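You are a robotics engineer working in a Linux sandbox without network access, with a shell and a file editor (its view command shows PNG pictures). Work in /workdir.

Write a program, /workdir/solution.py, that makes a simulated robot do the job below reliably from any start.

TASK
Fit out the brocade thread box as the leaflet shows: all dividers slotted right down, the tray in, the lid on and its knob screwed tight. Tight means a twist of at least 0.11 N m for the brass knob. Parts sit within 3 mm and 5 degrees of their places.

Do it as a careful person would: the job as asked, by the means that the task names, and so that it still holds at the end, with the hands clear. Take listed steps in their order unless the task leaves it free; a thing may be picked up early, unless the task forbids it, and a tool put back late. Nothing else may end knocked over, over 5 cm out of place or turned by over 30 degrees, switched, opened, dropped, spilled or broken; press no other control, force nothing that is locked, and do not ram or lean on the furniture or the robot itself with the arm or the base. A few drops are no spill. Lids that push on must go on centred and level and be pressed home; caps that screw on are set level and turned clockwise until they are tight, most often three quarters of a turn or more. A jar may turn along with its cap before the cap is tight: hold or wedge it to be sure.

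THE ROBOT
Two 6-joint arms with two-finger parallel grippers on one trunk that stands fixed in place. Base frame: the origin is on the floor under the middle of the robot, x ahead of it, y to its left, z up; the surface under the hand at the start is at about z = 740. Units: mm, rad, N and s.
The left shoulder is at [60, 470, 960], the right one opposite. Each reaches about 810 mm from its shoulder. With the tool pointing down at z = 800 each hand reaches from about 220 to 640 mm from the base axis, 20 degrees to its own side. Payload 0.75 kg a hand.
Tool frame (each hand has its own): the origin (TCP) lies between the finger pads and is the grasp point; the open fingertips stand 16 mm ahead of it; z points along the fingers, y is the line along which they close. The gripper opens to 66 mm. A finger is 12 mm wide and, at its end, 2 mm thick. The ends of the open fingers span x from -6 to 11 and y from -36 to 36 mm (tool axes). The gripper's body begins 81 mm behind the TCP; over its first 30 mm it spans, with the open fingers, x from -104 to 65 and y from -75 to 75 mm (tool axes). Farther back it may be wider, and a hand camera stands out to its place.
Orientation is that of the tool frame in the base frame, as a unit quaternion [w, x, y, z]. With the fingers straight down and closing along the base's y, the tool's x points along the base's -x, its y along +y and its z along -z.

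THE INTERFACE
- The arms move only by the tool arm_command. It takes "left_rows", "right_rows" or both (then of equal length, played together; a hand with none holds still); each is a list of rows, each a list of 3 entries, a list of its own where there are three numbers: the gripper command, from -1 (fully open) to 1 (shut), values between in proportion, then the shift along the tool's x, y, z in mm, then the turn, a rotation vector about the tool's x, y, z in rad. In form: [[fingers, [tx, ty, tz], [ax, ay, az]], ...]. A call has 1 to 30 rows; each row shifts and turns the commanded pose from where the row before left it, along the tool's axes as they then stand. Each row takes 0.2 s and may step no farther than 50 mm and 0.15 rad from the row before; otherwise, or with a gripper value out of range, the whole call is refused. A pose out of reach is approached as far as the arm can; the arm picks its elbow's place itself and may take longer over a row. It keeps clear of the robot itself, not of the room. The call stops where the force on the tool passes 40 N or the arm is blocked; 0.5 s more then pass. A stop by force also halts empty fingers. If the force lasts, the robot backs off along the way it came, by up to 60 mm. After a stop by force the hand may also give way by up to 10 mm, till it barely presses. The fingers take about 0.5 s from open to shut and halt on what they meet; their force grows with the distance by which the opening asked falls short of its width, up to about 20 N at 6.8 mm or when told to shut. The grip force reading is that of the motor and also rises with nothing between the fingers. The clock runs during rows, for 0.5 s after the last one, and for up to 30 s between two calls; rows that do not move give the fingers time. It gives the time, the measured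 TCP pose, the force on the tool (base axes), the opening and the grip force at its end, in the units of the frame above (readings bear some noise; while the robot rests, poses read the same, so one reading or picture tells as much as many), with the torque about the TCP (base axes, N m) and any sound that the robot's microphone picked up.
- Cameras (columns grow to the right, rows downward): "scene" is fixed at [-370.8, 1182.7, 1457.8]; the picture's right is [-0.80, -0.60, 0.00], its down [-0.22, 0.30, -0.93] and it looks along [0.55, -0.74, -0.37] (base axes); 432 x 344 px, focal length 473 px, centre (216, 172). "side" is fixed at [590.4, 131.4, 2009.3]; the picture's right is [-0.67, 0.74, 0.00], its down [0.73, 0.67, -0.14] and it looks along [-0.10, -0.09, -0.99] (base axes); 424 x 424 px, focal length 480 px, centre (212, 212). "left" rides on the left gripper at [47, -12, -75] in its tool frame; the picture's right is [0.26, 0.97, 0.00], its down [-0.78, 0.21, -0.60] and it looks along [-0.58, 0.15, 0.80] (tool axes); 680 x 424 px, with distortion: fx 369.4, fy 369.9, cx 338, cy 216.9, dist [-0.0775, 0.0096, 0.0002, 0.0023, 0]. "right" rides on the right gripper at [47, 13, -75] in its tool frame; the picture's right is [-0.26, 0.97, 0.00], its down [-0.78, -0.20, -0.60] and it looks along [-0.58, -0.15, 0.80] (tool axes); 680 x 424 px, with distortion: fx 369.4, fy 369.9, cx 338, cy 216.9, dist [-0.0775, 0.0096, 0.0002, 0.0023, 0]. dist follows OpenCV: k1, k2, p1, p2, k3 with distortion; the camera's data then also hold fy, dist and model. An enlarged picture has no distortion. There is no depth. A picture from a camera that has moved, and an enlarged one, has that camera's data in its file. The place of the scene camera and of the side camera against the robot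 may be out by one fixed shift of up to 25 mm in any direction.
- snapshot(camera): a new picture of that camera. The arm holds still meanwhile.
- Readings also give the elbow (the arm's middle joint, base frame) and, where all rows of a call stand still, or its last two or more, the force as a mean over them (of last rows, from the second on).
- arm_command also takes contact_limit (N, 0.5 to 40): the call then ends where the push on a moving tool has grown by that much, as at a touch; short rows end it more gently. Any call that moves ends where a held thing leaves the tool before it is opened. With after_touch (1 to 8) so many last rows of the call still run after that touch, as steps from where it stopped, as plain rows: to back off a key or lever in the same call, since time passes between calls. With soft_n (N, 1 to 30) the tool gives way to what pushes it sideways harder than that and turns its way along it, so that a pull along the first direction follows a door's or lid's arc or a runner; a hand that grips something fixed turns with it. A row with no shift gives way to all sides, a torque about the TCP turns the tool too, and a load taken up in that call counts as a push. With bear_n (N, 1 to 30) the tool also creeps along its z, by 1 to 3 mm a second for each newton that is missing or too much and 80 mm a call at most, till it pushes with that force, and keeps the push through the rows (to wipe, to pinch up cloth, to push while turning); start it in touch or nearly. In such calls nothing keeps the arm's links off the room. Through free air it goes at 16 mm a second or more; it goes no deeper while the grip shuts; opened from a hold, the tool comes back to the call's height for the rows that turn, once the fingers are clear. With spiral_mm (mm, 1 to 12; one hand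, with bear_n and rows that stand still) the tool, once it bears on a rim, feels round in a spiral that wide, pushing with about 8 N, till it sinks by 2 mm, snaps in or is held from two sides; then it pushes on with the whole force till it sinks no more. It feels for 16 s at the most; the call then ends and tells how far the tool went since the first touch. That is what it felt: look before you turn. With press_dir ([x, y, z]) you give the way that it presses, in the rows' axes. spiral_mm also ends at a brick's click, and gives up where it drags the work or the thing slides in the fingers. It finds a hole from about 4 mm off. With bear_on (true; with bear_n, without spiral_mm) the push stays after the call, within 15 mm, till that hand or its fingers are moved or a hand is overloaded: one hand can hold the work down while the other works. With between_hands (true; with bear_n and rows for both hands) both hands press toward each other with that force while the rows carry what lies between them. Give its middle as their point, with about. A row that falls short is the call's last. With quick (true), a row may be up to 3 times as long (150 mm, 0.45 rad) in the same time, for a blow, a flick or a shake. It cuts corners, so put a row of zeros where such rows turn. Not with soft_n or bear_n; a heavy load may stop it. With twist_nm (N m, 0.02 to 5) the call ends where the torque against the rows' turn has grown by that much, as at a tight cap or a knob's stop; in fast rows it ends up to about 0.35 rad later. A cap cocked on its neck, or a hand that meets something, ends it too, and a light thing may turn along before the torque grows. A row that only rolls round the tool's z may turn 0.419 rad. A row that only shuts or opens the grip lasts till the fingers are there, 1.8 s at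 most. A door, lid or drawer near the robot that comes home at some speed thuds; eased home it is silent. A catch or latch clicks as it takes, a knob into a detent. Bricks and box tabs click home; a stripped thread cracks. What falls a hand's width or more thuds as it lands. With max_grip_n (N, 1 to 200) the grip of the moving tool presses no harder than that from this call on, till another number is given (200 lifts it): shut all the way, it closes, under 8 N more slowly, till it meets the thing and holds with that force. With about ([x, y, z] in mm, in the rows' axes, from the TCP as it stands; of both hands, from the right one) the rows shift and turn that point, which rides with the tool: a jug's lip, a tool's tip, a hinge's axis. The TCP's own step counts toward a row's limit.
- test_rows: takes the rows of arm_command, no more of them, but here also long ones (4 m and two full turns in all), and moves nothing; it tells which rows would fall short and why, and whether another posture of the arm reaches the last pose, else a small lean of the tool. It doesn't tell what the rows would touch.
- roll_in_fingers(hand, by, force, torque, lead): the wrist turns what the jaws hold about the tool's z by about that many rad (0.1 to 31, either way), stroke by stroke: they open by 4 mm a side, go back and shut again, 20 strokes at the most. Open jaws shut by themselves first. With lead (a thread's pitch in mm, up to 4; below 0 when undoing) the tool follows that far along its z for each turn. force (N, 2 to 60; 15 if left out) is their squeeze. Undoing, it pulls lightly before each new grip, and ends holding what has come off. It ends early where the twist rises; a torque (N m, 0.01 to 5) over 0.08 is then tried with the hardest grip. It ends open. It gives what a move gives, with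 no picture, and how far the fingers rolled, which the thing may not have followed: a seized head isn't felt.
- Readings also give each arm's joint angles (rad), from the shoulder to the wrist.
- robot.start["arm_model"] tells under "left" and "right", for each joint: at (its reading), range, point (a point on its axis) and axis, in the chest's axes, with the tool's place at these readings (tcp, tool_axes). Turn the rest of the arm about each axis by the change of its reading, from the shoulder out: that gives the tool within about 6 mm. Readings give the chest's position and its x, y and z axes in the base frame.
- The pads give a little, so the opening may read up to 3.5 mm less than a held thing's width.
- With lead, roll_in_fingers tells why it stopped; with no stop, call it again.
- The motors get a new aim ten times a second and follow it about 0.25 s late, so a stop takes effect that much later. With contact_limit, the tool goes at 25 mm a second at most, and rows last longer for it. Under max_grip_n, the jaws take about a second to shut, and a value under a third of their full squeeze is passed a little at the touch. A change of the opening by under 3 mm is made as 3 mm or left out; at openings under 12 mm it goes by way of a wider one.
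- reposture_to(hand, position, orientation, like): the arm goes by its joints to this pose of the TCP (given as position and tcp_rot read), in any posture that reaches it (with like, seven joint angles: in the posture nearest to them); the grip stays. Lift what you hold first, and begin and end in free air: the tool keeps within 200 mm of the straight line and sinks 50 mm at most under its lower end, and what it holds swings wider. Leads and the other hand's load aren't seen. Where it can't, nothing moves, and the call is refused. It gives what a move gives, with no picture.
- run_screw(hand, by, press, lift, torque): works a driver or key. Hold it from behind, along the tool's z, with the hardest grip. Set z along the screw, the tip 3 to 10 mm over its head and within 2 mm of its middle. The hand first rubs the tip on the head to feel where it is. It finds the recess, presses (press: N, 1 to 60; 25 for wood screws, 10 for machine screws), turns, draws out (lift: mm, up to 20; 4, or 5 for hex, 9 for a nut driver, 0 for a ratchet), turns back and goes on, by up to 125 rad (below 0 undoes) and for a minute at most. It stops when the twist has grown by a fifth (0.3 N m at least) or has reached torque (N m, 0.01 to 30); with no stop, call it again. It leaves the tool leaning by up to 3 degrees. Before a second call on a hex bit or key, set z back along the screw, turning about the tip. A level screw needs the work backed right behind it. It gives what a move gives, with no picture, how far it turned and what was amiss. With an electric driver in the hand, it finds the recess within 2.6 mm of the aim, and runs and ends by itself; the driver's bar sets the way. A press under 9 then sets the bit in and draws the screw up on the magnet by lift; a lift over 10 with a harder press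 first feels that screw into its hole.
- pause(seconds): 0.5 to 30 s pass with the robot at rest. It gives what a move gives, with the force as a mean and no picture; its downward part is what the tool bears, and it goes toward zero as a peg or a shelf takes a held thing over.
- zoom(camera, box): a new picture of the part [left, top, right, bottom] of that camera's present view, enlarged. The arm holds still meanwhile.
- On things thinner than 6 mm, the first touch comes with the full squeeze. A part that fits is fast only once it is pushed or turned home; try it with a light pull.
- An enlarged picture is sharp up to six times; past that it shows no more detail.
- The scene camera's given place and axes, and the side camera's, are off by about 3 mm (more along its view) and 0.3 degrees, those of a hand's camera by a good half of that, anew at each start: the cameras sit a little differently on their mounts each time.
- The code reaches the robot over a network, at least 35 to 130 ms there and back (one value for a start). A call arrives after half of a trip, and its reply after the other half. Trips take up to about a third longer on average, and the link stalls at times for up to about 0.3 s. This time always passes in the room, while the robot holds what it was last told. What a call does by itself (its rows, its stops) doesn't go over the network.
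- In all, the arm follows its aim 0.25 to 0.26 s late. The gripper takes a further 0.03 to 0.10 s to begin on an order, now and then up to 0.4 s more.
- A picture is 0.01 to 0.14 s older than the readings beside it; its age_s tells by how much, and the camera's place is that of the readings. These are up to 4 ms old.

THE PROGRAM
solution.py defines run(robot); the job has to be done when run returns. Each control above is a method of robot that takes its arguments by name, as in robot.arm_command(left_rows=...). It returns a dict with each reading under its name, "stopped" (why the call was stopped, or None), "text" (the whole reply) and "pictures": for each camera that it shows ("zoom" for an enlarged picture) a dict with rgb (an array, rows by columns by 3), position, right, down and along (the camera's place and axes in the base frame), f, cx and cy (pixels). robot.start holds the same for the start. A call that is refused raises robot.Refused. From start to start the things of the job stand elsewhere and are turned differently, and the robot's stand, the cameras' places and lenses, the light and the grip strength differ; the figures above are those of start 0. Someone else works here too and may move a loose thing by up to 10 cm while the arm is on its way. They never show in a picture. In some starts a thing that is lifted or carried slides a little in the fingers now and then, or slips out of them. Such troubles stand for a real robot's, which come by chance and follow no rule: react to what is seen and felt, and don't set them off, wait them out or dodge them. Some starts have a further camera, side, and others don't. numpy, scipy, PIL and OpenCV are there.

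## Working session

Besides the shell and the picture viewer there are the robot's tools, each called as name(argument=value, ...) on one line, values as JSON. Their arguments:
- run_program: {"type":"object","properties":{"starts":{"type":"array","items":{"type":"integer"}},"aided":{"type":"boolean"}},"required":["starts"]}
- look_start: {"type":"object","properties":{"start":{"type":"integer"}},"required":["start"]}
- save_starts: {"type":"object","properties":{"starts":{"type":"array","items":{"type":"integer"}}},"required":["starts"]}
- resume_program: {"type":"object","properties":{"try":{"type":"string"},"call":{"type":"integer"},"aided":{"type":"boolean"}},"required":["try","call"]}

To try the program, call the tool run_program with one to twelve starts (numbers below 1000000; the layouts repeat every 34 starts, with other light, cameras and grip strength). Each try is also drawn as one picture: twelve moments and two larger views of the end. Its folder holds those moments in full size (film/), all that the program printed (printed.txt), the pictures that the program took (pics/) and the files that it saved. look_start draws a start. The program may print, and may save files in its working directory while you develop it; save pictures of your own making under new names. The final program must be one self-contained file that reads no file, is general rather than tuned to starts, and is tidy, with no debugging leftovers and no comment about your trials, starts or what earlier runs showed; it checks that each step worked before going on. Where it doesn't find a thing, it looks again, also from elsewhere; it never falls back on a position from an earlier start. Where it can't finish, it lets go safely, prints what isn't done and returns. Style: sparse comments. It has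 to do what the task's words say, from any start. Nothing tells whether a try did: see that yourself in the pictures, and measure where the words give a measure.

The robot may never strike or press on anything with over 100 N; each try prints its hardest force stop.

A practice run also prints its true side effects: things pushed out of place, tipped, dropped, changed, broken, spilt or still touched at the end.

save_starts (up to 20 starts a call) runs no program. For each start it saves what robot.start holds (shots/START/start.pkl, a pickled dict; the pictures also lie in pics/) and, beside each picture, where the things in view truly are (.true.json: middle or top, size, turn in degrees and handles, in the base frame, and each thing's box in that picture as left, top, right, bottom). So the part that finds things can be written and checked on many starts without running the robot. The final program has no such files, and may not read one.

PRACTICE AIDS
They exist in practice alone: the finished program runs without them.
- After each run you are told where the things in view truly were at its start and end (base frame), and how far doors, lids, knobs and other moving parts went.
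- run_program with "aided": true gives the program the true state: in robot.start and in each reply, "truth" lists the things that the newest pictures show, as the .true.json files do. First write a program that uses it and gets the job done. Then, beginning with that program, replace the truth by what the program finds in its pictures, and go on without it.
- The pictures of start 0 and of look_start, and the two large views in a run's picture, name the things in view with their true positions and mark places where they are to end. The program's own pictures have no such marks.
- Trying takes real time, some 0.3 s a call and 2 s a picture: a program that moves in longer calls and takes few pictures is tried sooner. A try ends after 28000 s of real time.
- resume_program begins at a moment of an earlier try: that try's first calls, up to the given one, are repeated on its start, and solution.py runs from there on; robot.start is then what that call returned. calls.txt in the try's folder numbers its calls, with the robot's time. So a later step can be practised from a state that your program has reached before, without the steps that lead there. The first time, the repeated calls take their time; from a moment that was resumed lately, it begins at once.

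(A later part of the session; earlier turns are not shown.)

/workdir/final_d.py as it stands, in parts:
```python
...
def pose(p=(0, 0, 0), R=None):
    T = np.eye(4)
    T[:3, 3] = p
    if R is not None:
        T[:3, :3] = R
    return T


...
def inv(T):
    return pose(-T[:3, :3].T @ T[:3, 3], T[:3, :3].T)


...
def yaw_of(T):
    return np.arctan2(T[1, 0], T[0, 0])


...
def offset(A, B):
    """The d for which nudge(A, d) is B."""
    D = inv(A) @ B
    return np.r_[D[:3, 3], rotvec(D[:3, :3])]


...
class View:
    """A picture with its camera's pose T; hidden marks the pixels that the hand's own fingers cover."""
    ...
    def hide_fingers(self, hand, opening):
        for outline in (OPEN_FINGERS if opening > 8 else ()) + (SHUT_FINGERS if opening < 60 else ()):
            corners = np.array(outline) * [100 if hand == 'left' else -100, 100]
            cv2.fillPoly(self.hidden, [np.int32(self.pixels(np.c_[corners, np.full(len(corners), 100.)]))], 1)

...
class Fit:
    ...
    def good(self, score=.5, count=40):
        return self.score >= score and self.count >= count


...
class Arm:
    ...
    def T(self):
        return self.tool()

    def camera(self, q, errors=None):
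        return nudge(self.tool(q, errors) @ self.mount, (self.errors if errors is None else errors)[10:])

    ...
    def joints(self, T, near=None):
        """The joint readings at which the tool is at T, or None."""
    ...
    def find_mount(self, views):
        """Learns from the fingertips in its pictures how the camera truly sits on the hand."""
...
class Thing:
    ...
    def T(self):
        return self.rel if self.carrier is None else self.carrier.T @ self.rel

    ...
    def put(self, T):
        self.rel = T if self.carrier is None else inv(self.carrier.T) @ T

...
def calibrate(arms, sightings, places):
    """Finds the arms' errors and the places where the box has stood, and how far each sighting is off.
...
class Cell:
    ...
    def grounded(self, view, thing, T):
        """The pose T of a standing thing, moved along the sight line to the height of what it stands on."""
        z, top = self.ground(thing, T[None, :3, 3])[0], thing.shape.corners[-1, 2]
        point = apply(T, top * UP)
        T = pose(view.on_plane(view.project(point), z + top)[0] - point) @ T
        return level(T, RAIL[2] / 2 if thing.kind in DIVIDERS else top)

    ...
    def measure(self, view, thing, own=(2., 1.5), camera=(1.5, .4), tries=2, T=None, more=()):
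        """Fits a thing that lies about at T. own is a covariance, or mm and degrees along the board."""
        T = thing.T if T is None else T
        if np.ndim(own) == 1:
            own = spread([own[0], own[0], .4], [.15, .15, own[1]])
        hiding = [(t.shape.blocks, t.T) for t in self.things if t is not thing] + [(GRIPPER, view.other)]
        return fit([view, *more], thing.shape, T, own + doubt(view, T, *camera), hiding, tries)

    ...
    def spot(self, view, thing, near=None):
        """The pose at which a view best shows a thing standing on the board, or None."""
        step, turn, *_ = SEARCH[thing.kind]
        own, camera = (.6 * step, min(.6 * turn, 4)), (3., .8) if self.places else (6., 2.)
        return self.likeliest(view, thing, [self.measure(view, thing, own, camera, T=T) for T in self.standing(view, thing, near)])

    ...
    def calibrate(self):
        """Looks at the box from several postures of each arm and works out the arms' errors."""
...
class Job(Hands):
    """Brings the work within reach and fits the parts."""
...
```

```bash
cd /workdir && cat runs/103_start1038/pics/066_right.json; echo; cat tools/raw.py | head -50; python3 - <<'E'
import cv2, numpy as np, glob
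fs=sorted(glob.glob('runs/103_start1038/pics/*_left.png')+glob.glob('runs/103_start1038/pics/*_right.png'))
fs=[f for f in fs if 29<=int(f.split('/')[-1][:3])<=101][:20]
ims=[]
for f in fs:
    im=cv2.resize(cv2.imread(f),(408,254)); cv2.putText(im,f.split('/')[-1],(5,20),0,.6,(0,255,255),2); ims.append(im)
while len(ims)%4: ims.append(np.zeros_like(ims[0]))
cv2.imwrite('/tmp/m.png',np.vstack([np.hstack(ims[i:i+4]) for i in range(0,len(ims),4)]))
E
```

```text
{"position": [349.8, -148.6, 1071.5], "right": [-0.5712, 0.7992, 0.1869], "down": [0.5902, 0.2417, 0.7702], "along": [0.5704, 0.5503, -0.6098], "f": 369.4, "cx": 338.0, "cy": 216.9, "fy": 369.9, "dist": [-0.0775, 0.0096, 0.0002, 0.0023, 0], "model": "radial", "age_s": 0.049}
import pickle, cv2, numpy as np, sys
ims=[]
for n in sys.argv[2:]:
    d=pickle.load(open(f'{sys.argv[1]}/v{int(n):03d}.pkl','rb')); im=cv2.imdecode(d['pic']['rgb'],1)[:,:,::-1]
    ims.append(cv2.resize(im,(600,374)))
while len(ims)%2: ims.append(ims[0]*0)
cv2.imwrite('/tmp/m.png',np.vstack([np.hstack(ims[i:i+2]) for i in range(0,len(ims),2)]))
```

View /tmp/m.png

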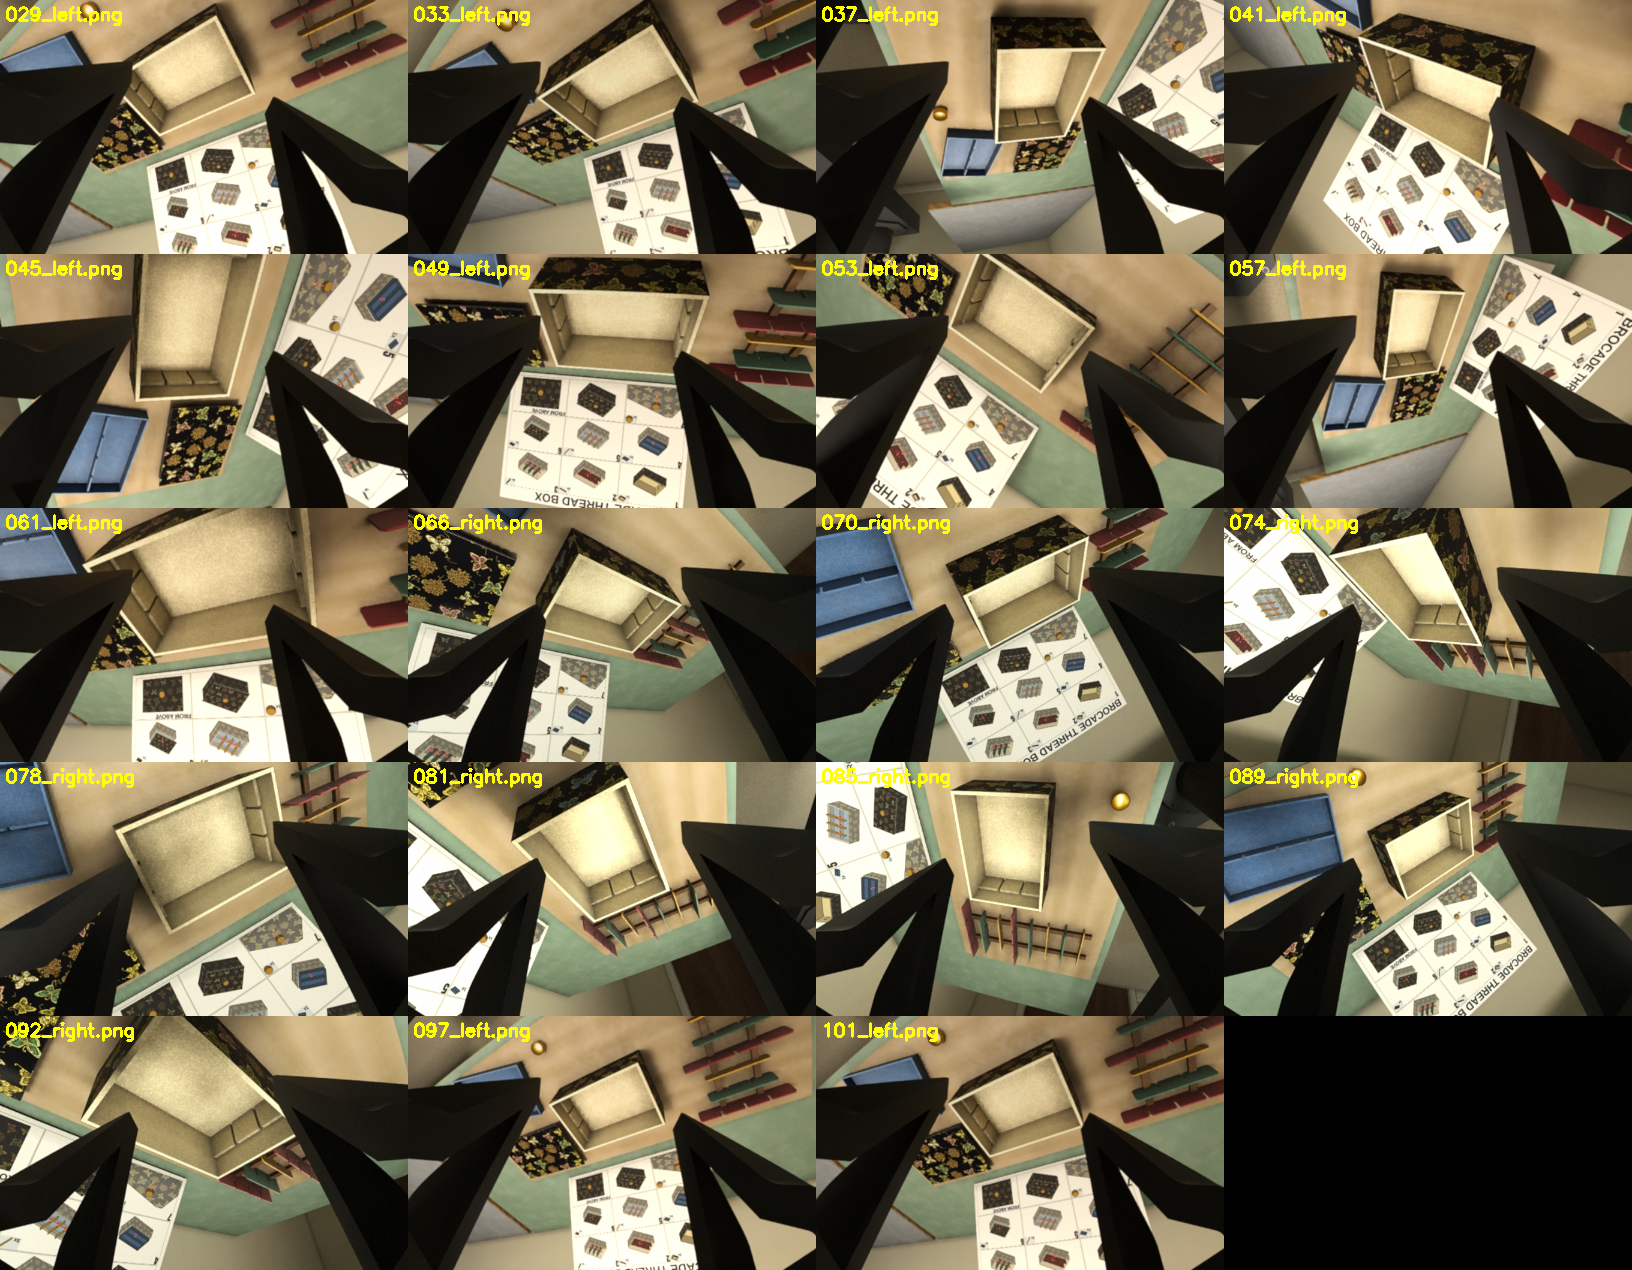

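```bash
cd /workdir && cat > tools/recal.py <<'E'
import sys, pickle, json, glob, importlib.util, numpy as np, cv2
spec=importlib.util.spec_from_file_location('S',sys.argv[1]); S=importlib.util.module_from_spec(spec); spec.loader.exec_module(S)
np.set_printoptions(precision=2,suppress=True,linewidth=200)
run,num=sys.argv[2],sys.argv[3]
class R: start=pickle.load(open(f'shots/{num}/start.pkl','rb'))
c=S.Job(R)
raw={a:a.mount.copy() for a in c.arms}
def load(f):
    pic=json.load(open(f[:-4]+'.json')); pic['rgb']=cv2.imread(f)[:,:,::-1]
    a=c.left if 'left' in f else c.right
    v=S.View(pic); T=v.T@S.inv(raw[a]); e=a.errors; a.errors=e*0; q=a.joints(T); a.errors=e
    v.q=q; v.T=a.camera(q); v.other=S.pose((0,0,3000)); v.hide_fingers(a.name,66); v.arm=a; v.n=f.split('/')[-1]; return v
fs=[f for f in sorted(glob.glob(run+'/pics/*_left.png')+glob.glob(run+'/pics/*_right.png')) if '/000' not in f]
def show(T): return '%s yaw %.1f tilt %.1f'%(np.round(T[:3,3],1),np.degrees(S.yaw_of(T)),np.degrees(np.arccos(min(1,T[2,2]))))
for a,g in ((c.left,fs[:3]),(c.right,fs[3:6])):
    a.find_mount([load(f) for f in g]); d=S.offset(raw[a],a.mount); print(a.name,'mount',d[:3],np.degrees(d[3:]))
if __name__=='__main__':
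    v=load(fs[6]); T=c.spot(v,c.box); print(v.n,show(T)); c.box.put(c.grounded(v,c.box,T)); c.things.append(c.box)
    box=c.box; sightings=[]; places=[box.T]
    for f in fs[7:23]:
        v=load(f); arm=v.arm
        seen=sum(s[0] is arm for s in sightings)
        found=c.measure(v,box,camera=(4.,1.2) if seen>1 else (8.,3.),tries=4)
        print(v.n,seen,'%.2f/%d'%(found.score,found.count),show(found.T),'box',show(box.T))
        if found.good(.66,120):
            sightings.append((arm,v.q,0,S.inv(v.T)@found.T,found.cov))
            if seen<2:
                m=S.calibrate(c.arms,sightings,places); box.put(places[-1]); print('    ',m,np.degrees(arm.errors[:10]))
    m=S.calibrate(c.arms,sightings,places); print(m,show(places[0]))
    for a in c.arms: print(np.degrees(a.errors[:10]),a.errors[10:13],np.degrees(a.errors[13:]))
E
time python3 tools/recal.py final_d.py runs/103_start1038 1038
```

```text
left mount [ 0.19  0.14 -1.6 ] [-0.05 -0.    0.05]
right mount [0.49 0.75 0.12] [ 0.01 -0.   -0.  ]
029_left.png [502.5  26.3 752.2] yaw 92.9 tilt 3.2
033_left.png 0 0.76/301 [509.2  34.2 747.1] yaw 95.2 tilt 4.6 box [505.7  27.7 746. ] yaw 92.9 tilt 0.0
     [38.46] [ 0.04  0.03  0.04  0.07  0.04 -0.26 -0.01 -0.01  0.   -0.  ]
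037_left.png 1 0.85/338 [523.   26.3 761.5] yaw 94.7 tilt 6.7 box [505.7  27.7 746. ] yaw 94.3 tilt 0.0
     [ 8.35 12.52] [ 1.2   0.46 -0.19 -3.04 -0.2  -9.56 -0.13  0.04 -0.02  0.  ]
041_left.png 2 0.76/273 [530.7  29.9 755.5] yaw 85.7 tilt 2.9 box [505.7  28.1 746.1] yaw 84.2 tilt 0.0
045_left.png 3 0.86/254 [503.4  41.9 735.3] yaw 83.4 tilt 3.7 box [505.7  28.1 746.1] yaw 84.2 tilt 0.0
049_left.png 4 0.71/296 [515.7  34.4 736.9] yaw 83.6 tilt 1.1 box [505.7  28.1 746.1] yaw 84.2 tilt 0.0
053_left.png 5 0.83/348 [517.9  22.6 748.2] yaw 82.8 tilt 1.5 box [505.7  28.1 746.1] yaw 84.2 tilt 0.0
057_left.png 6 0.84/362 [494.9  37.5 733.1] yaw 83.8 tilt 2.0 box [505.7  28.1 746.1] yaw 84.2 tilt 0.0
061_left.png 7 0.78/249 [515.5  32.7 744.2] yaw 83.3 tilt 1.5 box [505.7  28.1 746.1] yaw 84.2 tilt 0.0
066_right.png 0 0.87/313 [535.4  41.3 749.8] yaw 90.5 tilt 3.0 box [505.7  28.1 746.1] yaw 84.2 tilt 0.0
     [16.28  1.97  3.1   2.77 16.95  1.97  2.3   3.78 10.8 ] [ 0.06 -1.39  1.14  2.45  2.81  3.62  0.45 -0.26  0.01 -0.07]
070_right.png 1 0.84/329 [504.2  27.7 743.5] yaw 87.1 tilt 1.9 box [507.4  28.5 745. ] yaw 87.4 tilt 0.0
     [16.41  1.48  2.37  1.48 17.78  1.37  1.07  2.45  1.18  1.47] [-0.65 -0.16  0.33  2.17  1.36  1.11  0.08 -0.2   0.14 -0.01]
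074_right.png 2 0.85/332 [519.2  41.  745.4] yaw 89.1 tilt 0.6 box [519.8  37.2 743.9] yaw 88.7 tilt 0.0
078_right.png 3 0.91/312 [518.   37.5 743. ] yaw 88.8 tilt 0.6 box [519.8  37.2 743.9] yaw 88.7 tilt 0.0
081_right.png 4 0.88/315 [519.7  39.4 743.7] yaw 88.7 tilt 0.3 box [519.8  37.2 743.9] yaw 88.7 tilt 0.0
085_right.png 5 0.90/375 [521.7  39.7 746.1] yaw 88.6 tilt 0.4 box [519.8  37.2 743.9] yaw 88.7 tilt 0.0
089_right.png 6 0.84/352 [517.8  34.8 740.4] yaw 88.9 tilt 0.5 box [519.8  37.2 743.9] yaw 88.7 tilt 0.0
092_right.png 7 0.88/257 [518.9  39.5 745. ] yaw 88.7 tilt 0.1 box [519.8  37.2 743.9] yaw 88.7 tilt 0.0
[16.02  1.79  3.54  1.67 18.09  1.48  1.6   2.1   0.67  1.3   1.14  1.53  1.71  1.34  1.37  1.32] [523.5  39.3 742.7] yaw 89.4 tilt 0.0
[ 2.3   0.77  0.19 -5.84 -1.14 -2.11  0.26  0.06  0.01  0.23] [0.1  0.42 0.36] [ 0.06 -0.   -0.02]
[-1.2   0.44 -0.07  2.57  1.1  -0.17  0.15 -0.12  0.11 -0.17] [0.24 0.13 0.2 ] [ 0.08  0.05 -0.02]
real	0m8.125s
user	0m10.864s
sys	0m0.126s
```

```bash
cd /workdir && ls && md5sum solution.py final_d.py && wc -l solution.py src/*.py && cat tools/recal.py
```

```text
__pycache__
begin.py
exp.py
exp2.py
exp3.py
exp4.py
exp5.py
exp6.py
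exp7.py
exp8.py
exp9.py
exp_close.py
exp_cycle.py
exp_cycle2.py
exp_cycle3.py
exp_drop.py
exp_fall.py
exp_falls.py
exp_falls2.py
exp_fin.py
exp_jam.py
exp_jerk.py
exp_kdrop.py
exp_knob.py
exp_low.py
exp_peek.py
exp_plumb.py
exp_rec.py
exp_right.py
exp_slip.py
final_a.py
final_b.py
final_c.py
final_d.py
lib0.py
mk.sh
mkfinal.sh
pics
probe.py
probe_tilt.py
runs
shots
solution.py
src
src_v1
src_v10
src_v11
src_v12
src_v13
src_v14
src_v15
src_v15b
src_v16
src_v2
src_v3
src_v4
src_v5
src_v6
src_v7
src_v8
src_v9
src_v9_keep
start0
tail.py
tools
272cab0511a9cea48e04cd6fcb160d97  solution.py
272cab0511a9cea48e04cd6fcb160d97  final_d.py
  2415 solution.py
   113 src/a_geom.py
   192 src/b_shapes.py
   376 src/c_vision.py
   293 src/d_arm.py
   429 src/e_cell.py
   573 src/f_hands.py
   500 src/g_job.py
  4891 total
import sys, pickle, json, glob, importlib.util, numpy as np, cv2
spec=importlib.util.spec_from_file_location('S',sys.argv[1]); S=importlib.util.module_from_spec(spec); spec.loader.exec_module(S)
np.set_printoptions(precision=2,suppress=True,linewidth=200)
run,num=sys.argv[2],sys.argv[3]
class R: start=pickle.load(open(f'shots/{num}/start.pkl','rb'))
c=S.Job(R)
raw={a:a.mount.copy() for a in c.arms}
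def load(f):
    pic=json.load(open(f[:-4]+'.json')); pic['rgb']=cv2.imread(f)[:,:,::-1]
    a=c.left if 'left' in f else c.right
    v=S.View(pic); T=v.T@S.inv(raw[a]); e=a.errors; a.errors=e*0; q=a.joints(T); a.errors=e
    v.q=q; v.T=a.camera(q); v.other=S.pose((0,0,3000)); v.hide_fingers(a.name,66); v.arm=a; v.n=f.split('/')[-1]; return v
fs=[f for f in sorted(glob.glob(run+'/pics/*_left.png')+glob.glob(run+'/pics/*_right.png')) if '/000' not in f]
def show(T): return '%s yaw %.1f tilt %.1f'%(np.round(T[:3,3],1),np.degrees(S.yaw_of(T)),np.degrees(np.arccos(min(1,T[2,2]))))
for a,g in ((c.left,fs[:3]),(c.right,fs[3:6])):
    a.find_mount([load(f) for f in g]); d=S.offset(raw[a],a.mount); print(a.name,'mount',d[:3],np.degrees(d[3:]))
if __name__=='__main__':
    v=load(fs[6]); T=c.spot(v,c.box); print(v.n,show(T)); c.box.put(c.grounded(v,c.box,T)); c.things.append(c.box)
    box=c.box; sightings=[]; places=[box.T]
    for f in fs[7:23]:
        v=load(f); arm=v.arm
        seen=sum(s[0] is arm for s in sightings)
        found=c.measure(v,box,camera=(4.,1.2) if seen>1 else (8.,3.),tries=4)
        print(v.n,seen,'%.2f/%d'%(found.score,found.count),show(found.T),'box',show(box.T))
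        if found.good(.66,120):
            sightings.append((arm,v.q,0,S.inv(v.T)@found.T,found.cov))
            if seen<2:
                m=S.calibrate(c.arms,sightings,places); box.put(places[-1]); print('    ',m,np.degrees(arm.errors[:10]))
    m=S.calibrate(c.arms,sightings,places); print(m,show(places[0]))
    for a in c.arms: print(np.degrees(a.errors[:10]),a.errors[10:13],np.degrees(a.errors[13:]))
```

```bash
cd /workdir && grep -n "def calibrate" -A 140 solution.py | head -330
```

```text
1042:def calibrate(arms, sightings, places):
1043-    """Finds the arms' errors and the places where the box has stood, and how far each sighting is off.
1044-
1045-    A sighting is an arm, its joints, the number of the place, the box in the camera's frame and the covariance of that."""
1046-    n = len(ERRORS)
1047-    weights = [np.linalg.cholesky(np.linalg.inv(cov + carried(spread(.35, .07), Z))).T for *_, Z, cov in sightings]
1048-
1049-    def unpack(x):
1050-        errors = {arm: x[i * n:i * n + n] * ERRORS for i, arm in enumerate(arms)}
1051-        return errors, [turned((u, v, BOARD_TOP + 2 * x[2 * n]), yaw) for u, v, yaw in x[2 * n + 1:].reshape(-1, 3)]
1052-
1053-    def misses(x):
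1054-        errors, boxes = unpack(x)
1055-        return np.array([W @ offset(arm.camera(q, errors[arm]) @ Z, boxes[k])
1056-                         for (arm, q, k, Z, _), W in zip(sightings, weights)])
1057-
1058-    x = np.concatenate([arm.errors / ERRORS for arm in arms] + [[0]] + [np.r_[T[:2, 3], yaw_of(T)] for T in places])
1059-    x = least_squares(lambda x: np.r_[misses(x).ravel(), x[:2 * n + 1]], x, loss='soft_l1', f_scale=2., max_nfev=12).x
1060-    errors, places[:] = unpack(x)
1061-    for arm in arms:
1062-        arm.errors = errors[arm]
1063-    return np.linalg.norm(misses(x), axis=1)
1064-
1065-
1066-class Cell:
1067-    """The two arms and what they know of the things on the board."""
1068-
1069-    def __init__(self, robot):
1070-        self.robot = robot
1071-        self.left, self.right = self.arms = [Arm(robot, name) for name in HANDS]
1072-        self.things, self.rack, self.floor = [], None, BOARD_TOP
1073-        self.box, self.tray, self.lid, self.knob = (Thing(kind) for kind in ('box', 'tray', 'lid', 'knob'))
1074-        self.sightings, self.places, self.rest, self.pattern, self.watched = [], [], None, None, None
1075-        self.left.mate, self.right.mate = self.right, self.left
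1076-
1077-    def nearer(self, p):
1078-        return self.left if p[1] > 0 else self.right
1079-
1080-    def of_kind(self, kind):
1081-        return [t for t in self.things if t.kind == kind]
1082-
1083-    def inside(self, P):
1084-        """How far within the board's outline the points are."""
1085-        P = apply(inv(self.rack.T), P)[..., :2]
1086-        return np.minimum(P - BOARD[0], BOARD[1] - P).min(-1)
1087-
1088-    def ground(self, thing, P):
1089-        """The height of what a thing stands on at each of these places; one that has fallen may be on the box or the lid."""
1090-        z = np.full(len(P), self.floor) - (BOARD_HEIGHT * (self.inside(P) < -8) if self.rack else 0)
1091-        if thing is self.lid:
1092-            z[np.linalg.norm((P - self.rest.p)[:, :2], axis=1) < 50 if self.rest else ...] = self.floor + LID_REST
1093-        if self.rest and thing in (self.tray, self.lid, self.knob):
1094-            under, size = (self.lid, LID) if thing is self.knob else (self.box, BOX)
1095-            z[(np.abs(apply(inv(under.T), P)[:, :2]) < size[:2] / 2).all(1)] = under.p[2] + size[2]
1096-        return z
1097-
1098-    def grounded(self, view, thing, T):
1099-        """The pose T of a standing thing, moved along the sight line to the height of what it stands on."""
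1100-        z, top = self.ground(thing, T[None, :3, 3])[0], thing.shape.corners[-1, 2]
1101-        point = apply(T, top * UP)
1102-        T = pose(view.on_plane(view.project(point), z + top)[0] - point) @ T
1103-        return level(T, RAIL[2] / 2 if thing.kind in DIVIDERS else top)
1104-
1105-    def rise(self, arm, z=CLEAR):
1106-        T = arm.tool(arm.goal)
1107-        if T[2, 3] < z - 1:
1108-            arm.glide(arm.drawn_in(raised(T, z - T[2, 3])), 25, 0, 0)
1109-
1110-    def park(self, *arms):
1111-        for arm in arms:
1112-            T = pose(arm.shoulder + [230, -40 * arm.side, 90], pointing(0))
1113-            if np.linalg.norm(arm.T[:3, 3] - T[:3, 3]) > 30:
1114-                self.rise(arm)
1115-                arm.travel(T)
1116-
1117-    def survey(self, arm, aim, turn=0., distance=520., steep=62., points=None):
1118-        """A picture of the board about that point."""
1119-        self.park(arm.mate)
1120-        self.rise(arm)
1121-        p = np.r_[aim[:2], BOARD_TOP if points is None else points[:, 2].mean()]
1122-        poses = [arm.viewpoint(p, arm.bearing(p) + np.radians(turn), np.radians(steep - i), distance) for i in range(0, 25, 6)]
1123-        arm.travel(next((T for T in poses if arm.stretch(T) < REACH - 5 and arm.can(T)), arm.drawn_in(poses[2])))
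1124-        return arm.look(points)
1125-
1126-    def measure(self, view, thing, own=(2., 1.5), camera=(1.5, .4), tries=2, T=None, more=()):
1127-        """Fits a thing that lies about at T. own is a covariance, or mm and degrees along the board."""
1128-        T = thing.T if T is None else T
1129-        if np.ndim(own) == 1:
1130-            own = spread([own[0], own[0], .4], [.15, .15, own[1]])
1131-        hiding = [(t.shape.blocks, t.T) for t in self.things if t is not thing] + [(GRIPPER, view.other)]
1132-        return fit([view, *more], thing.shape, T, own + doubt(view, T, *camera), hiding, tries)
1133-
1134-    def standing(self, view, thing, near=None):
1135-        """The upright poses that a view suggests for a thing."""
1136-        step, turn, slack, *_ = SEARCH[thing.kind]
1137-        spots = grid((200, -600), (820, 560), step)
1138-        spots[:, 2] = self.ground(thing, spots)
1139-        if near is not None:
1140-            spots = spots[np.linalg.norm((spots - near)[:, :2], axis=1) < 70]
1141-        if self.rack:
1142-            spots = spots[(self.inside(spots) > -70) & (apply(inv(self.rack.T), spots)[:, 1] < BOARD[1, 1] + 10)]
1143-        high = spots[:, 2] > self.floor + LID_REST + 1
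1144-        return [T for places in (spots[~high], spots[high])
1145-                for T in islice(sweep(view, thing.shape, places, np.radians(np.arange(0, 180, turn)), slack), 8)]
1146-
1147-    def propped(self, view, thing):
1148-        """The poses that a view suggests for a thing that leans on the box."""
1149-        rim, found = self.box.corners()[1::2], []
1150-        for way, slope, turn in np.radians(list(product(range(0, 360, 15), (20, 26, 34, 44, 56), range(0, 180, 9)))):
1151-            R = rot([0, 0, yaw_of(self.box.T) + way]) @ rot([0, slope, 0])
1152-            T = pose(rim[(rim @ R[:, 2]).argmax()], R @ rot([0, 0, turn]))
1153-            T = pose(R[:, 0] * (apply(T, thing.shape.corners)[:, 2].min() - self.floor) / np.sin(slope)) @ T
1154-            shifts = np.outer(np.arange(-100, 101, 10) + (self.box.p - T[:3, 3]) @ R[:, 1], R[:, 1])
1155-            score = merits(view, thing.shape, T, shifts, SEARCH[thing.kind][2])
1156-            found.append((score.max(), pose(shifts[score.argmax()]) @ T))
1157-        return [T for _, T in sorted(found, key=lambda f: -f[0])[:10]]
1158-
1159-    def likeliest(self, view, thing, fits):
1160-        """The pose of the best of these fits that has the thing's colour, or None."""
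1161-        *_, score, count, tinted = SEARCH[thing.kind]
1162-        for found in sorted(fits, key=lambda f: -f.score * f.count):
1163-            if found.good(score, count) and (thing.shape.hue is None or tint(view, thing.shape, found.T) @ thing.shape.hue > tinted):
1164-                return found.T
1165-        return None
1166-
1167-    def spot(self, view, thing, near=None):
1168-        """The pose at which a view best shows a thing standing on the board, or None."""
1169-        step, turn, *_ = SEARCH[thing.kind]
1170-        own, camera = (.6 * step, min(.6 * turn, 4)), (3., .8) if self.places else (6., 2.)
1171-        return self.likeliest(view, thing, [self.measure(view, thing, own, camera, T=T) for T in self.standing(view, thing, near)])
1172-
1173-    def searching(self, thing, views):
1174-        """Pictures in which to look for a thing: those at hand, where it last was, and then all over."""
1175-        yield from views
1176-        for turn in (0, 25, -25):
1177-            if thing in self.things:
1178-                yield self.survey(self.nearer(thing.p), thing.p, turn)
1179-            for arm in self.arms[::1 if thing.kind in DIVIDERS else -1]:
1180-                for aim in OVERVIEWS[arm.name]:
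1181-                    yield self.survey(arm, aim, turn)
1182-
--
1347:    def calibrate(self):
1348-        """Looks at the box from several postures of each arm and works out the arms' errors."""
1349-        box, least = self.box, 3 if self.places else 5
1350-        for _ in range(3):
1351-            sightings, places = list(self.sightings), self.places + [box.T]
1352-            for arm in self.arms:
1353-                self.park(arm.mate)
1354-                self.rise(arm)
1355-                for T in islice(self.calibration_views(arm, Thing('box', box.T)), 6 if self.places else 8):
1356-                    arm.travel(T)
1357-                    view = arm.look()
1358-                    seen = sum(s[0] is arm for s in sightings)
1359-                    found = self.measure(view, box, camera=(4., 1.2) if seen > 1 else (8., 3.), tries=4)
1360-                    if found.good(.66, 120):
1361-                        sightings.append((arm, view.q, len(self.places), inv(view.T) @ found.T, found.cov))
1362-                        if seen < 2:
1363-                            calibrate(self.arms, sightings, places)
1364-                            box.put(places[-1])
1365-            if sightings:
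1366-                sightings = [s for s, miss in zip(sightings, calibrate(self.arms, sightings, places)) if miss < 6]
1367-            if all(sum(s[0] is arm and s[2] == len(self.places) for s in sightings) >= least for arm in self.arms):
1368-                calibrate(self.arms, sightings, places)
1369-                if self.places:
1370-                    self.rack.put(places[0] @ inv(self.places[0]) @ self.rack.T)
1371-                box.put(places[-1])
1372-                self.floor, self.sightings, self.places = box.p[2], sightings, places
1373-                return
1374-            self.find(box)
1375-        raise Trouble('the cameras could not be matched to the arms')
1376-
1377-    def look_around(self):
1378-        views = {}
1379-        for arm in self.arms:
1380-            views[arm] = [self.survey(arm, aim) for aim in OVERVIEWS[arm.name][::-1]]
1381-            arm.find_mount(views[arm])
1382-        self.find(self.box, views[self.right][::-1] + views[self.left][::-1])
1383-        self.calibrate()
1384-        for arm in self.arms:
1385-            for view in views[arm]:
1386-                view.T = arm.camera(view.q)
1387-        self.find_rack(views[self.left] + views[self.right])
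1388-        for thing in (self.tray, self.lid):
1389-            self.find(thing, views[self.right] + views[self.left])
1390-        self.learn_lid()
1391-        self.find_knob(views[self.right] + views[self.left])
1392-        self.things.append(self.knob)
1393-        for thing in (self.box, self.tray, self.lid, self.knob):
1394-            thing.attach(self.rack)
1395-        self.rest = copy(self.lid)
1396-
1397-
1398-# ---------------------------------------------------------------- handling
1399-
1400-IN_HAND = spread([2., 1., 2.], [1., 3., 1.])
1401-STEADY = spread([.8, .5, .8], [.5, 1.5, .4])
1402-SLID = spread([5., 1., 5.], [1., 8., 2.])
1403-LEANING = carried(spread(0., [4., 0., 0.]), pose((0, 0, -RAIL[2] / 2)))
1404-ROCKING = carried(spread([1., .5, .3], [5., .3, 2.]), pose((0, 0, -DIVIDERS['low'][1] / 2)))
1405-# Where a hand looks from, against its grasp, before it takes a divider from the other.
1406-PEEKS = np.array([about((0, 0, TIPS), (.45, 0, 0)) @ pose((80, 0, -180)), backed(pose(), 55)])
1407-FINGERTIP = np.array([(-3, 0, TIPS), (9, 0, TIPS)])
1408-BY_EDGES = ' by edges'
1409-# For each part: the height of what is pinched, how deep the fingers take it, its width between them,
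1410-# the most that they may lean, and how far over its seat it has to pass.
1411-HOLDS = {'long': (40., 30., CARD, 36, 88.), 'cross': (40., 30., CARD, 21, 88.), 'low': (22., 12., CARD, 27, 45.),
1412-         'tray': (SPINE_TOP, 18., CARD, 36, 48.), 'lid': (LID[2] + STUD, 9., 6., 45, 22.),
1413-         'knob': (KNOB[1], 12., KNOB[0], 36, 26.), 'lid by knob': (LID[2] + KNOB[1], 11., KNOB[0], 36, 22.),
1414-         'tipped knob': (18., 13., KNOB[0], 36, 26.), 'sideways knob': (18., 14., KNOB[0], 36, 26.),
1415-         'upturned knob': (12., 9.5, KNOB[0], 36, 26.),
1416-         **{kind + BY_EDGES: (height, height, height, 24, 0.) for kind, (_, height, _, _) in DIVIDERS.items()}}
1417-# How far the hand can lean over flat ground, toward its camera and away from it.
1418-LEANS = (45, -36)
1419-# For each divider: the height in its base at which it enters its slots, and how askew it passes the box's rim.
1420-ENTRIES = {'long': (LEDGE - .5, 14.), 'cross': (FLOOR + 19.5, 17.), 'low': (TRAY_FLOOR + 13.5, 0.)}
1421-SEATS = {'long': [pose((0, y, FLOOR)) for y in LONG_AT], 'cross': [turned((x, 0, FLOOR), np.pi / 2) for x in CROSS_AT],
1422-         'tray': [pose((0, 0, LEDGE))], 'low': [turned((x, 0, TRAY_FLOOR), np.pi / 2) for x in CROSS_AT],
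1423-         'lid': [pose((0, 0, BOX[2] - PLUG))], 'knob': [pose((0, 0, LID[2]))]}
1424-# Twists in N m: the first is enough if the fingers then slip, the second is aimed at.
1425-FIRM, TIGHT = .13, .2
1426-# How far the hand aims below a knob that it turns, so that it keeps the lid down.
1427-BEAR = 6.
1428-# The angle through which the knob runs freely down its stud.
1429-FREE_RUN = 33.
1430-
1431-
1432-def pinch(point, yaw, lean, middle=3.):
1433-    """The tool's pose with the middle of its fingertips at that point; lean is in degrees."""
1434-    return pose(point, pointing(yaw, np.radians(lean))) @ pose((-middle, 0, -TIPS))
1435-
1436-
1437-def turns_of(kind, seat):
1438-    n = 8 if kind == 'knob' else 2
1439-    return np.array([seat @ turned((0, 0, 0), 2 * np.pi * i / n) for i in range(n)])
1440-
1441-
1442-def edge_grasps(kind):
1443-    """Ways to take a lying divider by its edges, from either face, and what each costs."""
1444-    length, height, _, _ = DIVIDERS[kind]
1445-    ways = list(product((0, length / 2 - 11, 11 - length / 2), (1, -1), (0, np.pi), (0, 8, 16, 24)))
1446-    grasps = [pose((x, 0, height / 2), rot([face * np.pi / 2, 0, 0])) @ pinch(-5 * UP, yaw, lean) for x, face, yaw, lean in ways]
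1447-    return np.array(grasps), np.array([abs(x) / 10 + lean / 4 for x, _, _, lean in ways])
1448-
1449-
1450-def end_grasp(kind):
1451-    """A pinch on a divider's end, along its length."""
1452-    length, height, _, _ = DIVIDERS[kind]
1453-    return pose((length / 2 - 20, 0, height / 2), rot([0, np.pi / 2, 0])) @ pinch((0, 0, 0), np.pi, 0)
1454-
1455-
1456-@cache
1457-def grasps_of(kind, upright=False):
1458-    """Ways to pinch a part, in its own frame, and what each costs; upright keeps to those for standing the knob up."""
1459-    if kind.endswith(BY_EDGES):
1460-        return edge_grasps(kind.removesuffix(BY_EDGES))
1461-    top, depth, _, most, _ = HOLDS[kind]
1462-    turns, step = (2, 3) if kind in DIVIDERS or kind == 'tray' else (2 if KNOB_RESTS.get(kind) else 24, 9)
1463-    ways = product(np.arange(turns) * 2 * np.pi / turns, [0] if upright else range(0, most + 1, step))
1464-    if upright and KNOB_RESTS.get(kind):
1465-        ways = zip((np.pi, 0), LEANS)
1466-    grasps, costs = [], []
1467-    for yaw, lean in ways:
1468-        a = np.radians(lean)
1469-        point = rot([0, 0, yaw]) @ [depth / 2 * np.tan(a), 0, top - depth + 6 * abs(np.sin(a))]
1470-        grasps.append(pinch(point, yaw, lean, 0. if kind in KNOB_RESTS else 3.))
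1471-        costs.append((lean - (0 if kind in KNOB_RESTS else 9)) ** 2 / 25)
1472-    return np.array(grasps), np.array(costs)
1473-
1474-
1475-def clashes(T, width, points, margin=5.):
1476-    """Whether a hand at T, open that wide, would meet any of the points."""
1477-    blocks = GRIPPER + [[[-margin, -margin - width / 2, -margin], [margin, margin + width / 2, 0]]]
1478-    P = apply(inv(T), points)[:, None]
1479-    return ((P > blocks[:, 0]) & (P < blocks[:, 1])).all(2).any()
1480-
1481-
1482-class Hands(Cell):
1483-    """Picking up, lining up and setting down."""
1484-
1485-    def watch(self, eye, height=80., lower=0.):
1486-        """Brings the idle hand's camera to where it sees the box and what is held over it."""
1487-        target = self.box.p + height * UP
```

```bash
cd /workdir && sed -n 1182,1346p solution.py; cat runs/103_start1038/printed.txt; ls runs/103_start1038 runs/103_start1038/pics | head -150 | tr '\n' ' '
```

```text
    def find(self, thing, views=()):
        """Finds a thing that stands on the board; a second look, aimed at it, has to bear it out."""
        for view in self.searching(thing, views):
            T = self.spot(view, thing)
            if T is not None:
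                view = self.survey(self.nearer(T[:3, 3]), T[:3, 3], 0, 450)
                T = self.spot(view, thing, T[:3, 3])
            if T is not None:
                thing.put(self.grounded(view, thing, T))
                if thing not in self.things:
                    self.things.append(thing)
                return view
        raise Trouble(f'the {thing.kind} was not found')

    def best_dropped(self, views, thing, poses):
        return self.likeliest(views[0], thing, [self.measure(views[0], thing, DROPPED, T=T, more=views[1:]) for T in poses])

    def find_tray(self):
        """Finds the tray after a fall; it may lie aslant, on the box or in it."""
        tray, seat = self.tray, self.box.T @ SEATS['tray'][0]
        for view in self.searching(tray, ()):
            T = self.best_dropped([view], tray, [seat] + self.standing(view, tray) + self.propped(view, tray))
            if T is not None:
                p, corners = T[:3, 3], apply(T, 1.3 * tray.shape.corners)
                views = [self.survey(self.nearer(p), p, turn, 400, steep, corners) for turn, steep in ((-25, 68), (25, 50))]
                T = self.best_dropped(views, tray, [T] * 3)
            if T is not None:
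                tray.resting = np.abs(apply(T, tray.shape.corners[::2])[:, 2] - self.floor).max() < 4
                tray.put(self.grounded(views[0], tray, T) if tray.resting else T)
                return
        raise Trouble('the tray was not found again')

    def learn_lid(self):
        """Notes the lid's pattern, by which it can be told from the box wherever it may fall."""
        lid = self.lid
        for turn in (0, 20, -20):
            view = self.survey(self.nearer(lid.p), lid.p, turn, 450, points=lid.corners())
            found = self.measure(view, lid, (3., 1.5), tries=4)
            self.pattern = pattern_of(view, found.T)
            if found.good(.55, 50):
                return
            self.find(lid)

    def find_lid(self):
        for view in self.searching(self.lid, ()):
            T = recognise(view, self.pattern)
            if T is not None:
                self.lid.put(T)
                self.lid.resting = False
                return
        raise Trouble('the lid was not found again')

    def knob_near(self, p):
        """Looks closely at a place from three sides; true if the knob is there, whose pose and way of resting it notes."""
        knob, views, turns = self.knob, [], np.arange(0, 360, 10)
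        for turn, steep in ((0, 80), (-35, 55), (35, 55)):
            p = np.r_[p[:2], self.ground(knob, p[None])]
            view = self.survey(self.nearer(p), p, turn, 290, steep, p + 2.5 * knob.shape.corners - 14 * UP)
            score, T = max((match_knob([view], pose(p), rest, turns) for rest in KNOB_RESTS), key=lambda f: f[0])
            if score > .72:
                views, p = views + [view], T[:3, 3]
            elif not views and (turn or score < .1):
                return False
        fits = {rest: match_knob(views, pose(p), rest, turns) for rest in KNOB_RESTS}
        hole = np.median([bore(view, fits['upturned knob'][1][:3, 3] + KNOB[1] * UP) for view in views])
        merits = {'knob': .02 if knob in self.things else 2, 'upturned knob': 1 if hole > .15 else -1}
        knob.hold = max(fits, key=lambda rest: fits[rest][0] + merits.get(rest, 0))
        T = fits[knob.hold][1]
        knob.put(T if KNOB_RESTS[knob.hold] % 180 else turned(T[:3, 3], self.nearer(p).bearing(p) + np.pi / 2))
        return True

    def find_knob(self, views=()):
        """Finds the knob on the board or on the lid."""
        for view in self.searching(self.knob, views):
            for uv in brass_spots(view)[:3]:
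                low, high = (view.on_plane(uv, z + KNOB[1] / 2) for z in (self.floor, self.lid.p[2] + LID[2]))
                p = (high if self.ground(self.knob, high)[0] > self.floor else low)[0]
                if self.inside(p) > -70 and self.knob_near(p):
                    return
        raise Trouble('the knob was not found')

    def best_fallen(self, views, card, poses, least=(.5, 50)):
        """The best fit of a divider from any of these poses that has its colour and isn't one of its fellows, or None."""
        loose, options = carried(FALLEN, pose(-card.shape.middle)), [(-np.inf, None)]
        fellows = [t.middle for t in self.of_kind(card.kind) if t is not card]
        for T in poses:
            T = self.measure(views[0], card, loose, (1., .3), T=T, more=views[1:]).T
            fits = [self.measure(view, card, spread(1., .5), (1., .3), T=T) for view in views]
            T = between(fits[0].T, fits[-1].T, .5)
            p, bottom = apply(T, card.shape.middle), apply(T, card.shape.corners)[:, 2].min()
            possible = np.linalg.norm(fellows - p, axis=1).min() > 14 and bottom > self.floor - BOARD_HEIGHT - 8
            if possible and all(found.good(*least) for found in fits):
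                if max(tint(view, card.shape, T) @ card.shape.hue for view in views) > .12:
                    options.append((sum(found.score for found in fits) - np.linalg.norm((p - card.middle)[:2]) / 1000, T))
        return max(options, key=lambda o: o[0])[1]

    def find_fallen(self, card):
        """Finds a divider that has fallen, whether it stands, leans or lies."""
        middle, spots = card.shape.middle, grid((200, -200), (820, 560), 6, self.floor + RAIL[2] / 2)
        spots, turns = spots[self.inside(spots) > -70], np.radians(np.arange(0, 180, 5))
        for view in self.searching(card, ()):
            poses = [T for lie in (pose(), pose((0, middle[2], 0), rot([np.pi / 2, 0, 0])))
                     for T in islice(sweep(view, card.shape, spots, turns, 5, lie), 12)]
            T = self.best_fallen([view], card, [card.T] + poses, (.45, 40))
            if T is not None:
                p, corners = apply(T, middle), apply(T, 1.3 * card.shape.corners)
                views = [self.survey(self.nearer(p), p, turn, 330, steep, corners) for turn, steep in ((-20, 70), (20, 50))]
                T = self.best_fallen(views, card, [T @ about(middle, (a, 0, 0)) for a in np.arange(12) * np.pi / 6])
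            if T is not None:
                card.put(max((T, T @ about(middle, (np.pi, 0, 0))), key=lambda U: sum(slotted(v, card.kind, U) for v in views)))
                card.resting = False
                return
        raise Trouble(f'a {card.kind} divider was not found again')

    def cards_beside(self, view, T):
        """The dividers, as worth, kind and pose, that best fill a row of slots in which one of them stands at T."""
        fits, sure = {}, {0: level(T)}
        for slot in sorted(range(-7, 8), key=abs):
            near = min(sure, key=lambda s: abs(s - slot))
            for kind in COUNTS:
                found = self.measure(view, Thing(kind), (1.5, .5), (1., .3), T=sure[near] @ pose((0, 40 * (slot - near), 0)))
                worth = found.score * min(found.count / 40, 1) + .5 * min(tint(view, SHAPES[kind], found.T) @ HUES[kind], .3)
                fits[slot, kind] = worth, kind, level(found.T)
            worth, _, U = max((fits[slot, kind] for kind in COUNTS), key=lambda f: f[0])
            if worth > .65:
                sure[slot] = U
        kinds, rows = [kind for kind, n in COUNTS.items() for _ in range(n)], []
        for first in range(-7, 1):
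            table = [[fits[first + i, kind] for kind in kinds] for i in range(len(kinds))]
            order = linear_sum_assignment([[-f[0] for f in line] for line in table])[1]
            rows.append([line[k] for line, k in zip(table, order)])
        return max(rows, key=lambda row: sum(f[0] for f in row))

    def find_rack(self, views=()):
        """Finds the dividers, and from their row the rack and the board."""
        first = Thing('long')
        view = self.find(first, views)
        self.things.remove(first)
        for turn, least in ((0, .62), (-20, .55), (20, .5), (-40, .45), (0, .42), (None, .4)):
            cards = self.cards_beside(view, self.measure(view, first, (4., 1.5)).T)
            worths = np.array([card[0] for card in cards])
            if worths.min() > least and np.median(worths) > .65:
                places, weights = np.array([T[:3, 3] for _, _, T in cards]), worths ** 2
                along, middle = np.polyfit(RACK_SLOTS, places, 1, w=weights)
                T = turned(np.r_[middle[:2], self.floor], np.arctan2(-along[0], along[1]))
                self.rack = Thing('rack', T if apply(inv(T), self.box.p)[0] > 0 else T @ turned((0, 0, 0), np.pi))
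                self.things.append(self.rack)
                self.things += [Thing(kind, T @ pose((0, y, 0)), self.rack) for (_, kind, _), y in zip(cards, RACK_SLOTS)]
                return
            if turn is not None:
                aim = max([first.p] + [T[:3, 3] for w, _, T in cards if w > .65], key=lambda p: p[0]) - (185, 0, 0)
                view = self.survey(self.nearer(aim), aim, turn, 480, 52)
        raise Trouble('the dividers were not all found')

    def calibration_views(self, arm, box):
        target, way = box.p + 50 * UP, arm.bearing(box.p)
        for turn, elevation, distance, roll in ((0, 50, 360, 0), (-28, 42, 380, 25), (0, 36, 300, -40), (0, 66, 290, 55),
                                                (30, 52, 320, 0), (10, 68, 380, -50), (-10, 48, 470, 45), (0, 58, 240, -10)):
            for flatter in (0, 8, 16, 24):
                T = arm.viewpoint(target, way + np.radians(turn), np.radians(elevation - flatter), distance, np.radians(roll))
                if T[2, 3] > BOARD_TOP + 150 and arm.stretch(T) < REACH - 10 and arm.joints(T) is not None:
                    yield T
                    break

Stopped: the cameras could not be matched to the arms
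Not fitted: long, cross, tray, low, lid, knob
runs/103_start1038: calls.txt film film.png pics printed.txt solution.py  runs/103_start1038/pics: 000_left.json 000_left.png 000_right.json 000_right.png 000_scene.json 000_scene.png 000_side.json 000_side.png 005_left.json 005_left.png 008_left.json 008_left.png 012_left.json 012_left.png 017_right.json 017_right.png 020_right.json 020_right.png 024_right.json 024_right.png 029_left.json 029_left.png 033_left.json 033_left.png 037_left.json 037_left.png 041_left.json 041_left.png 045_left.json 045_left.png 049_left.json 049_left.png 053_left.json 053_left.png 057_left.json 057_left.png 061_left.json 061_left.png 066_right.json 066_right.png 070_right.json 070_right.png 074_right.json 074_right.png 078_right.json 078_right.png 081_right.json 081_right.png 085_right.json 085_right.png 089_right.json 089_right.png 092_right.json 092_right.png 097_left.json 097_left.png 101_left.json 101_left.png 104_left.json 104_left.png 108_left.json 108_left.png 111_left.json 111_left.png 115_left.json 115_left.png 118_left.json 118_left.png 122_left.json 122_left.png 125_left.json 125_left.png 129_left.json 129_left.png 134_right.json 134_right.png 137_right.json 137_right.png 141_right.json 141_right.png 144_right.json 144_right.png 148_right.json 148_right.png 151_right.json 151_right.png 155_right.json 155_right.png 158_right.json 158_right.png 163_left.json 163_left.png 166_left.json 166_left.png 169_left.json 169_left.png 173_left.json 173_left.png 176_left.json 176_left.png 180_left.json 180_left.png 183_left.json 183_left.png 186_left.json 186_left.png 190_left.json 190_left.png 193_left.json 193_left.png 198_right.json 198_right.png 201_right.json 201_right.png 204_right.json 204_right.png 208_right.json 208_right.png 211_right.json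 211_right.png 214_right.json 214_right.png 218_right.json 218_right.png 221_right.json 221_right.png 225_left.json 225_left.png 229_left.json 229_left.png 
```

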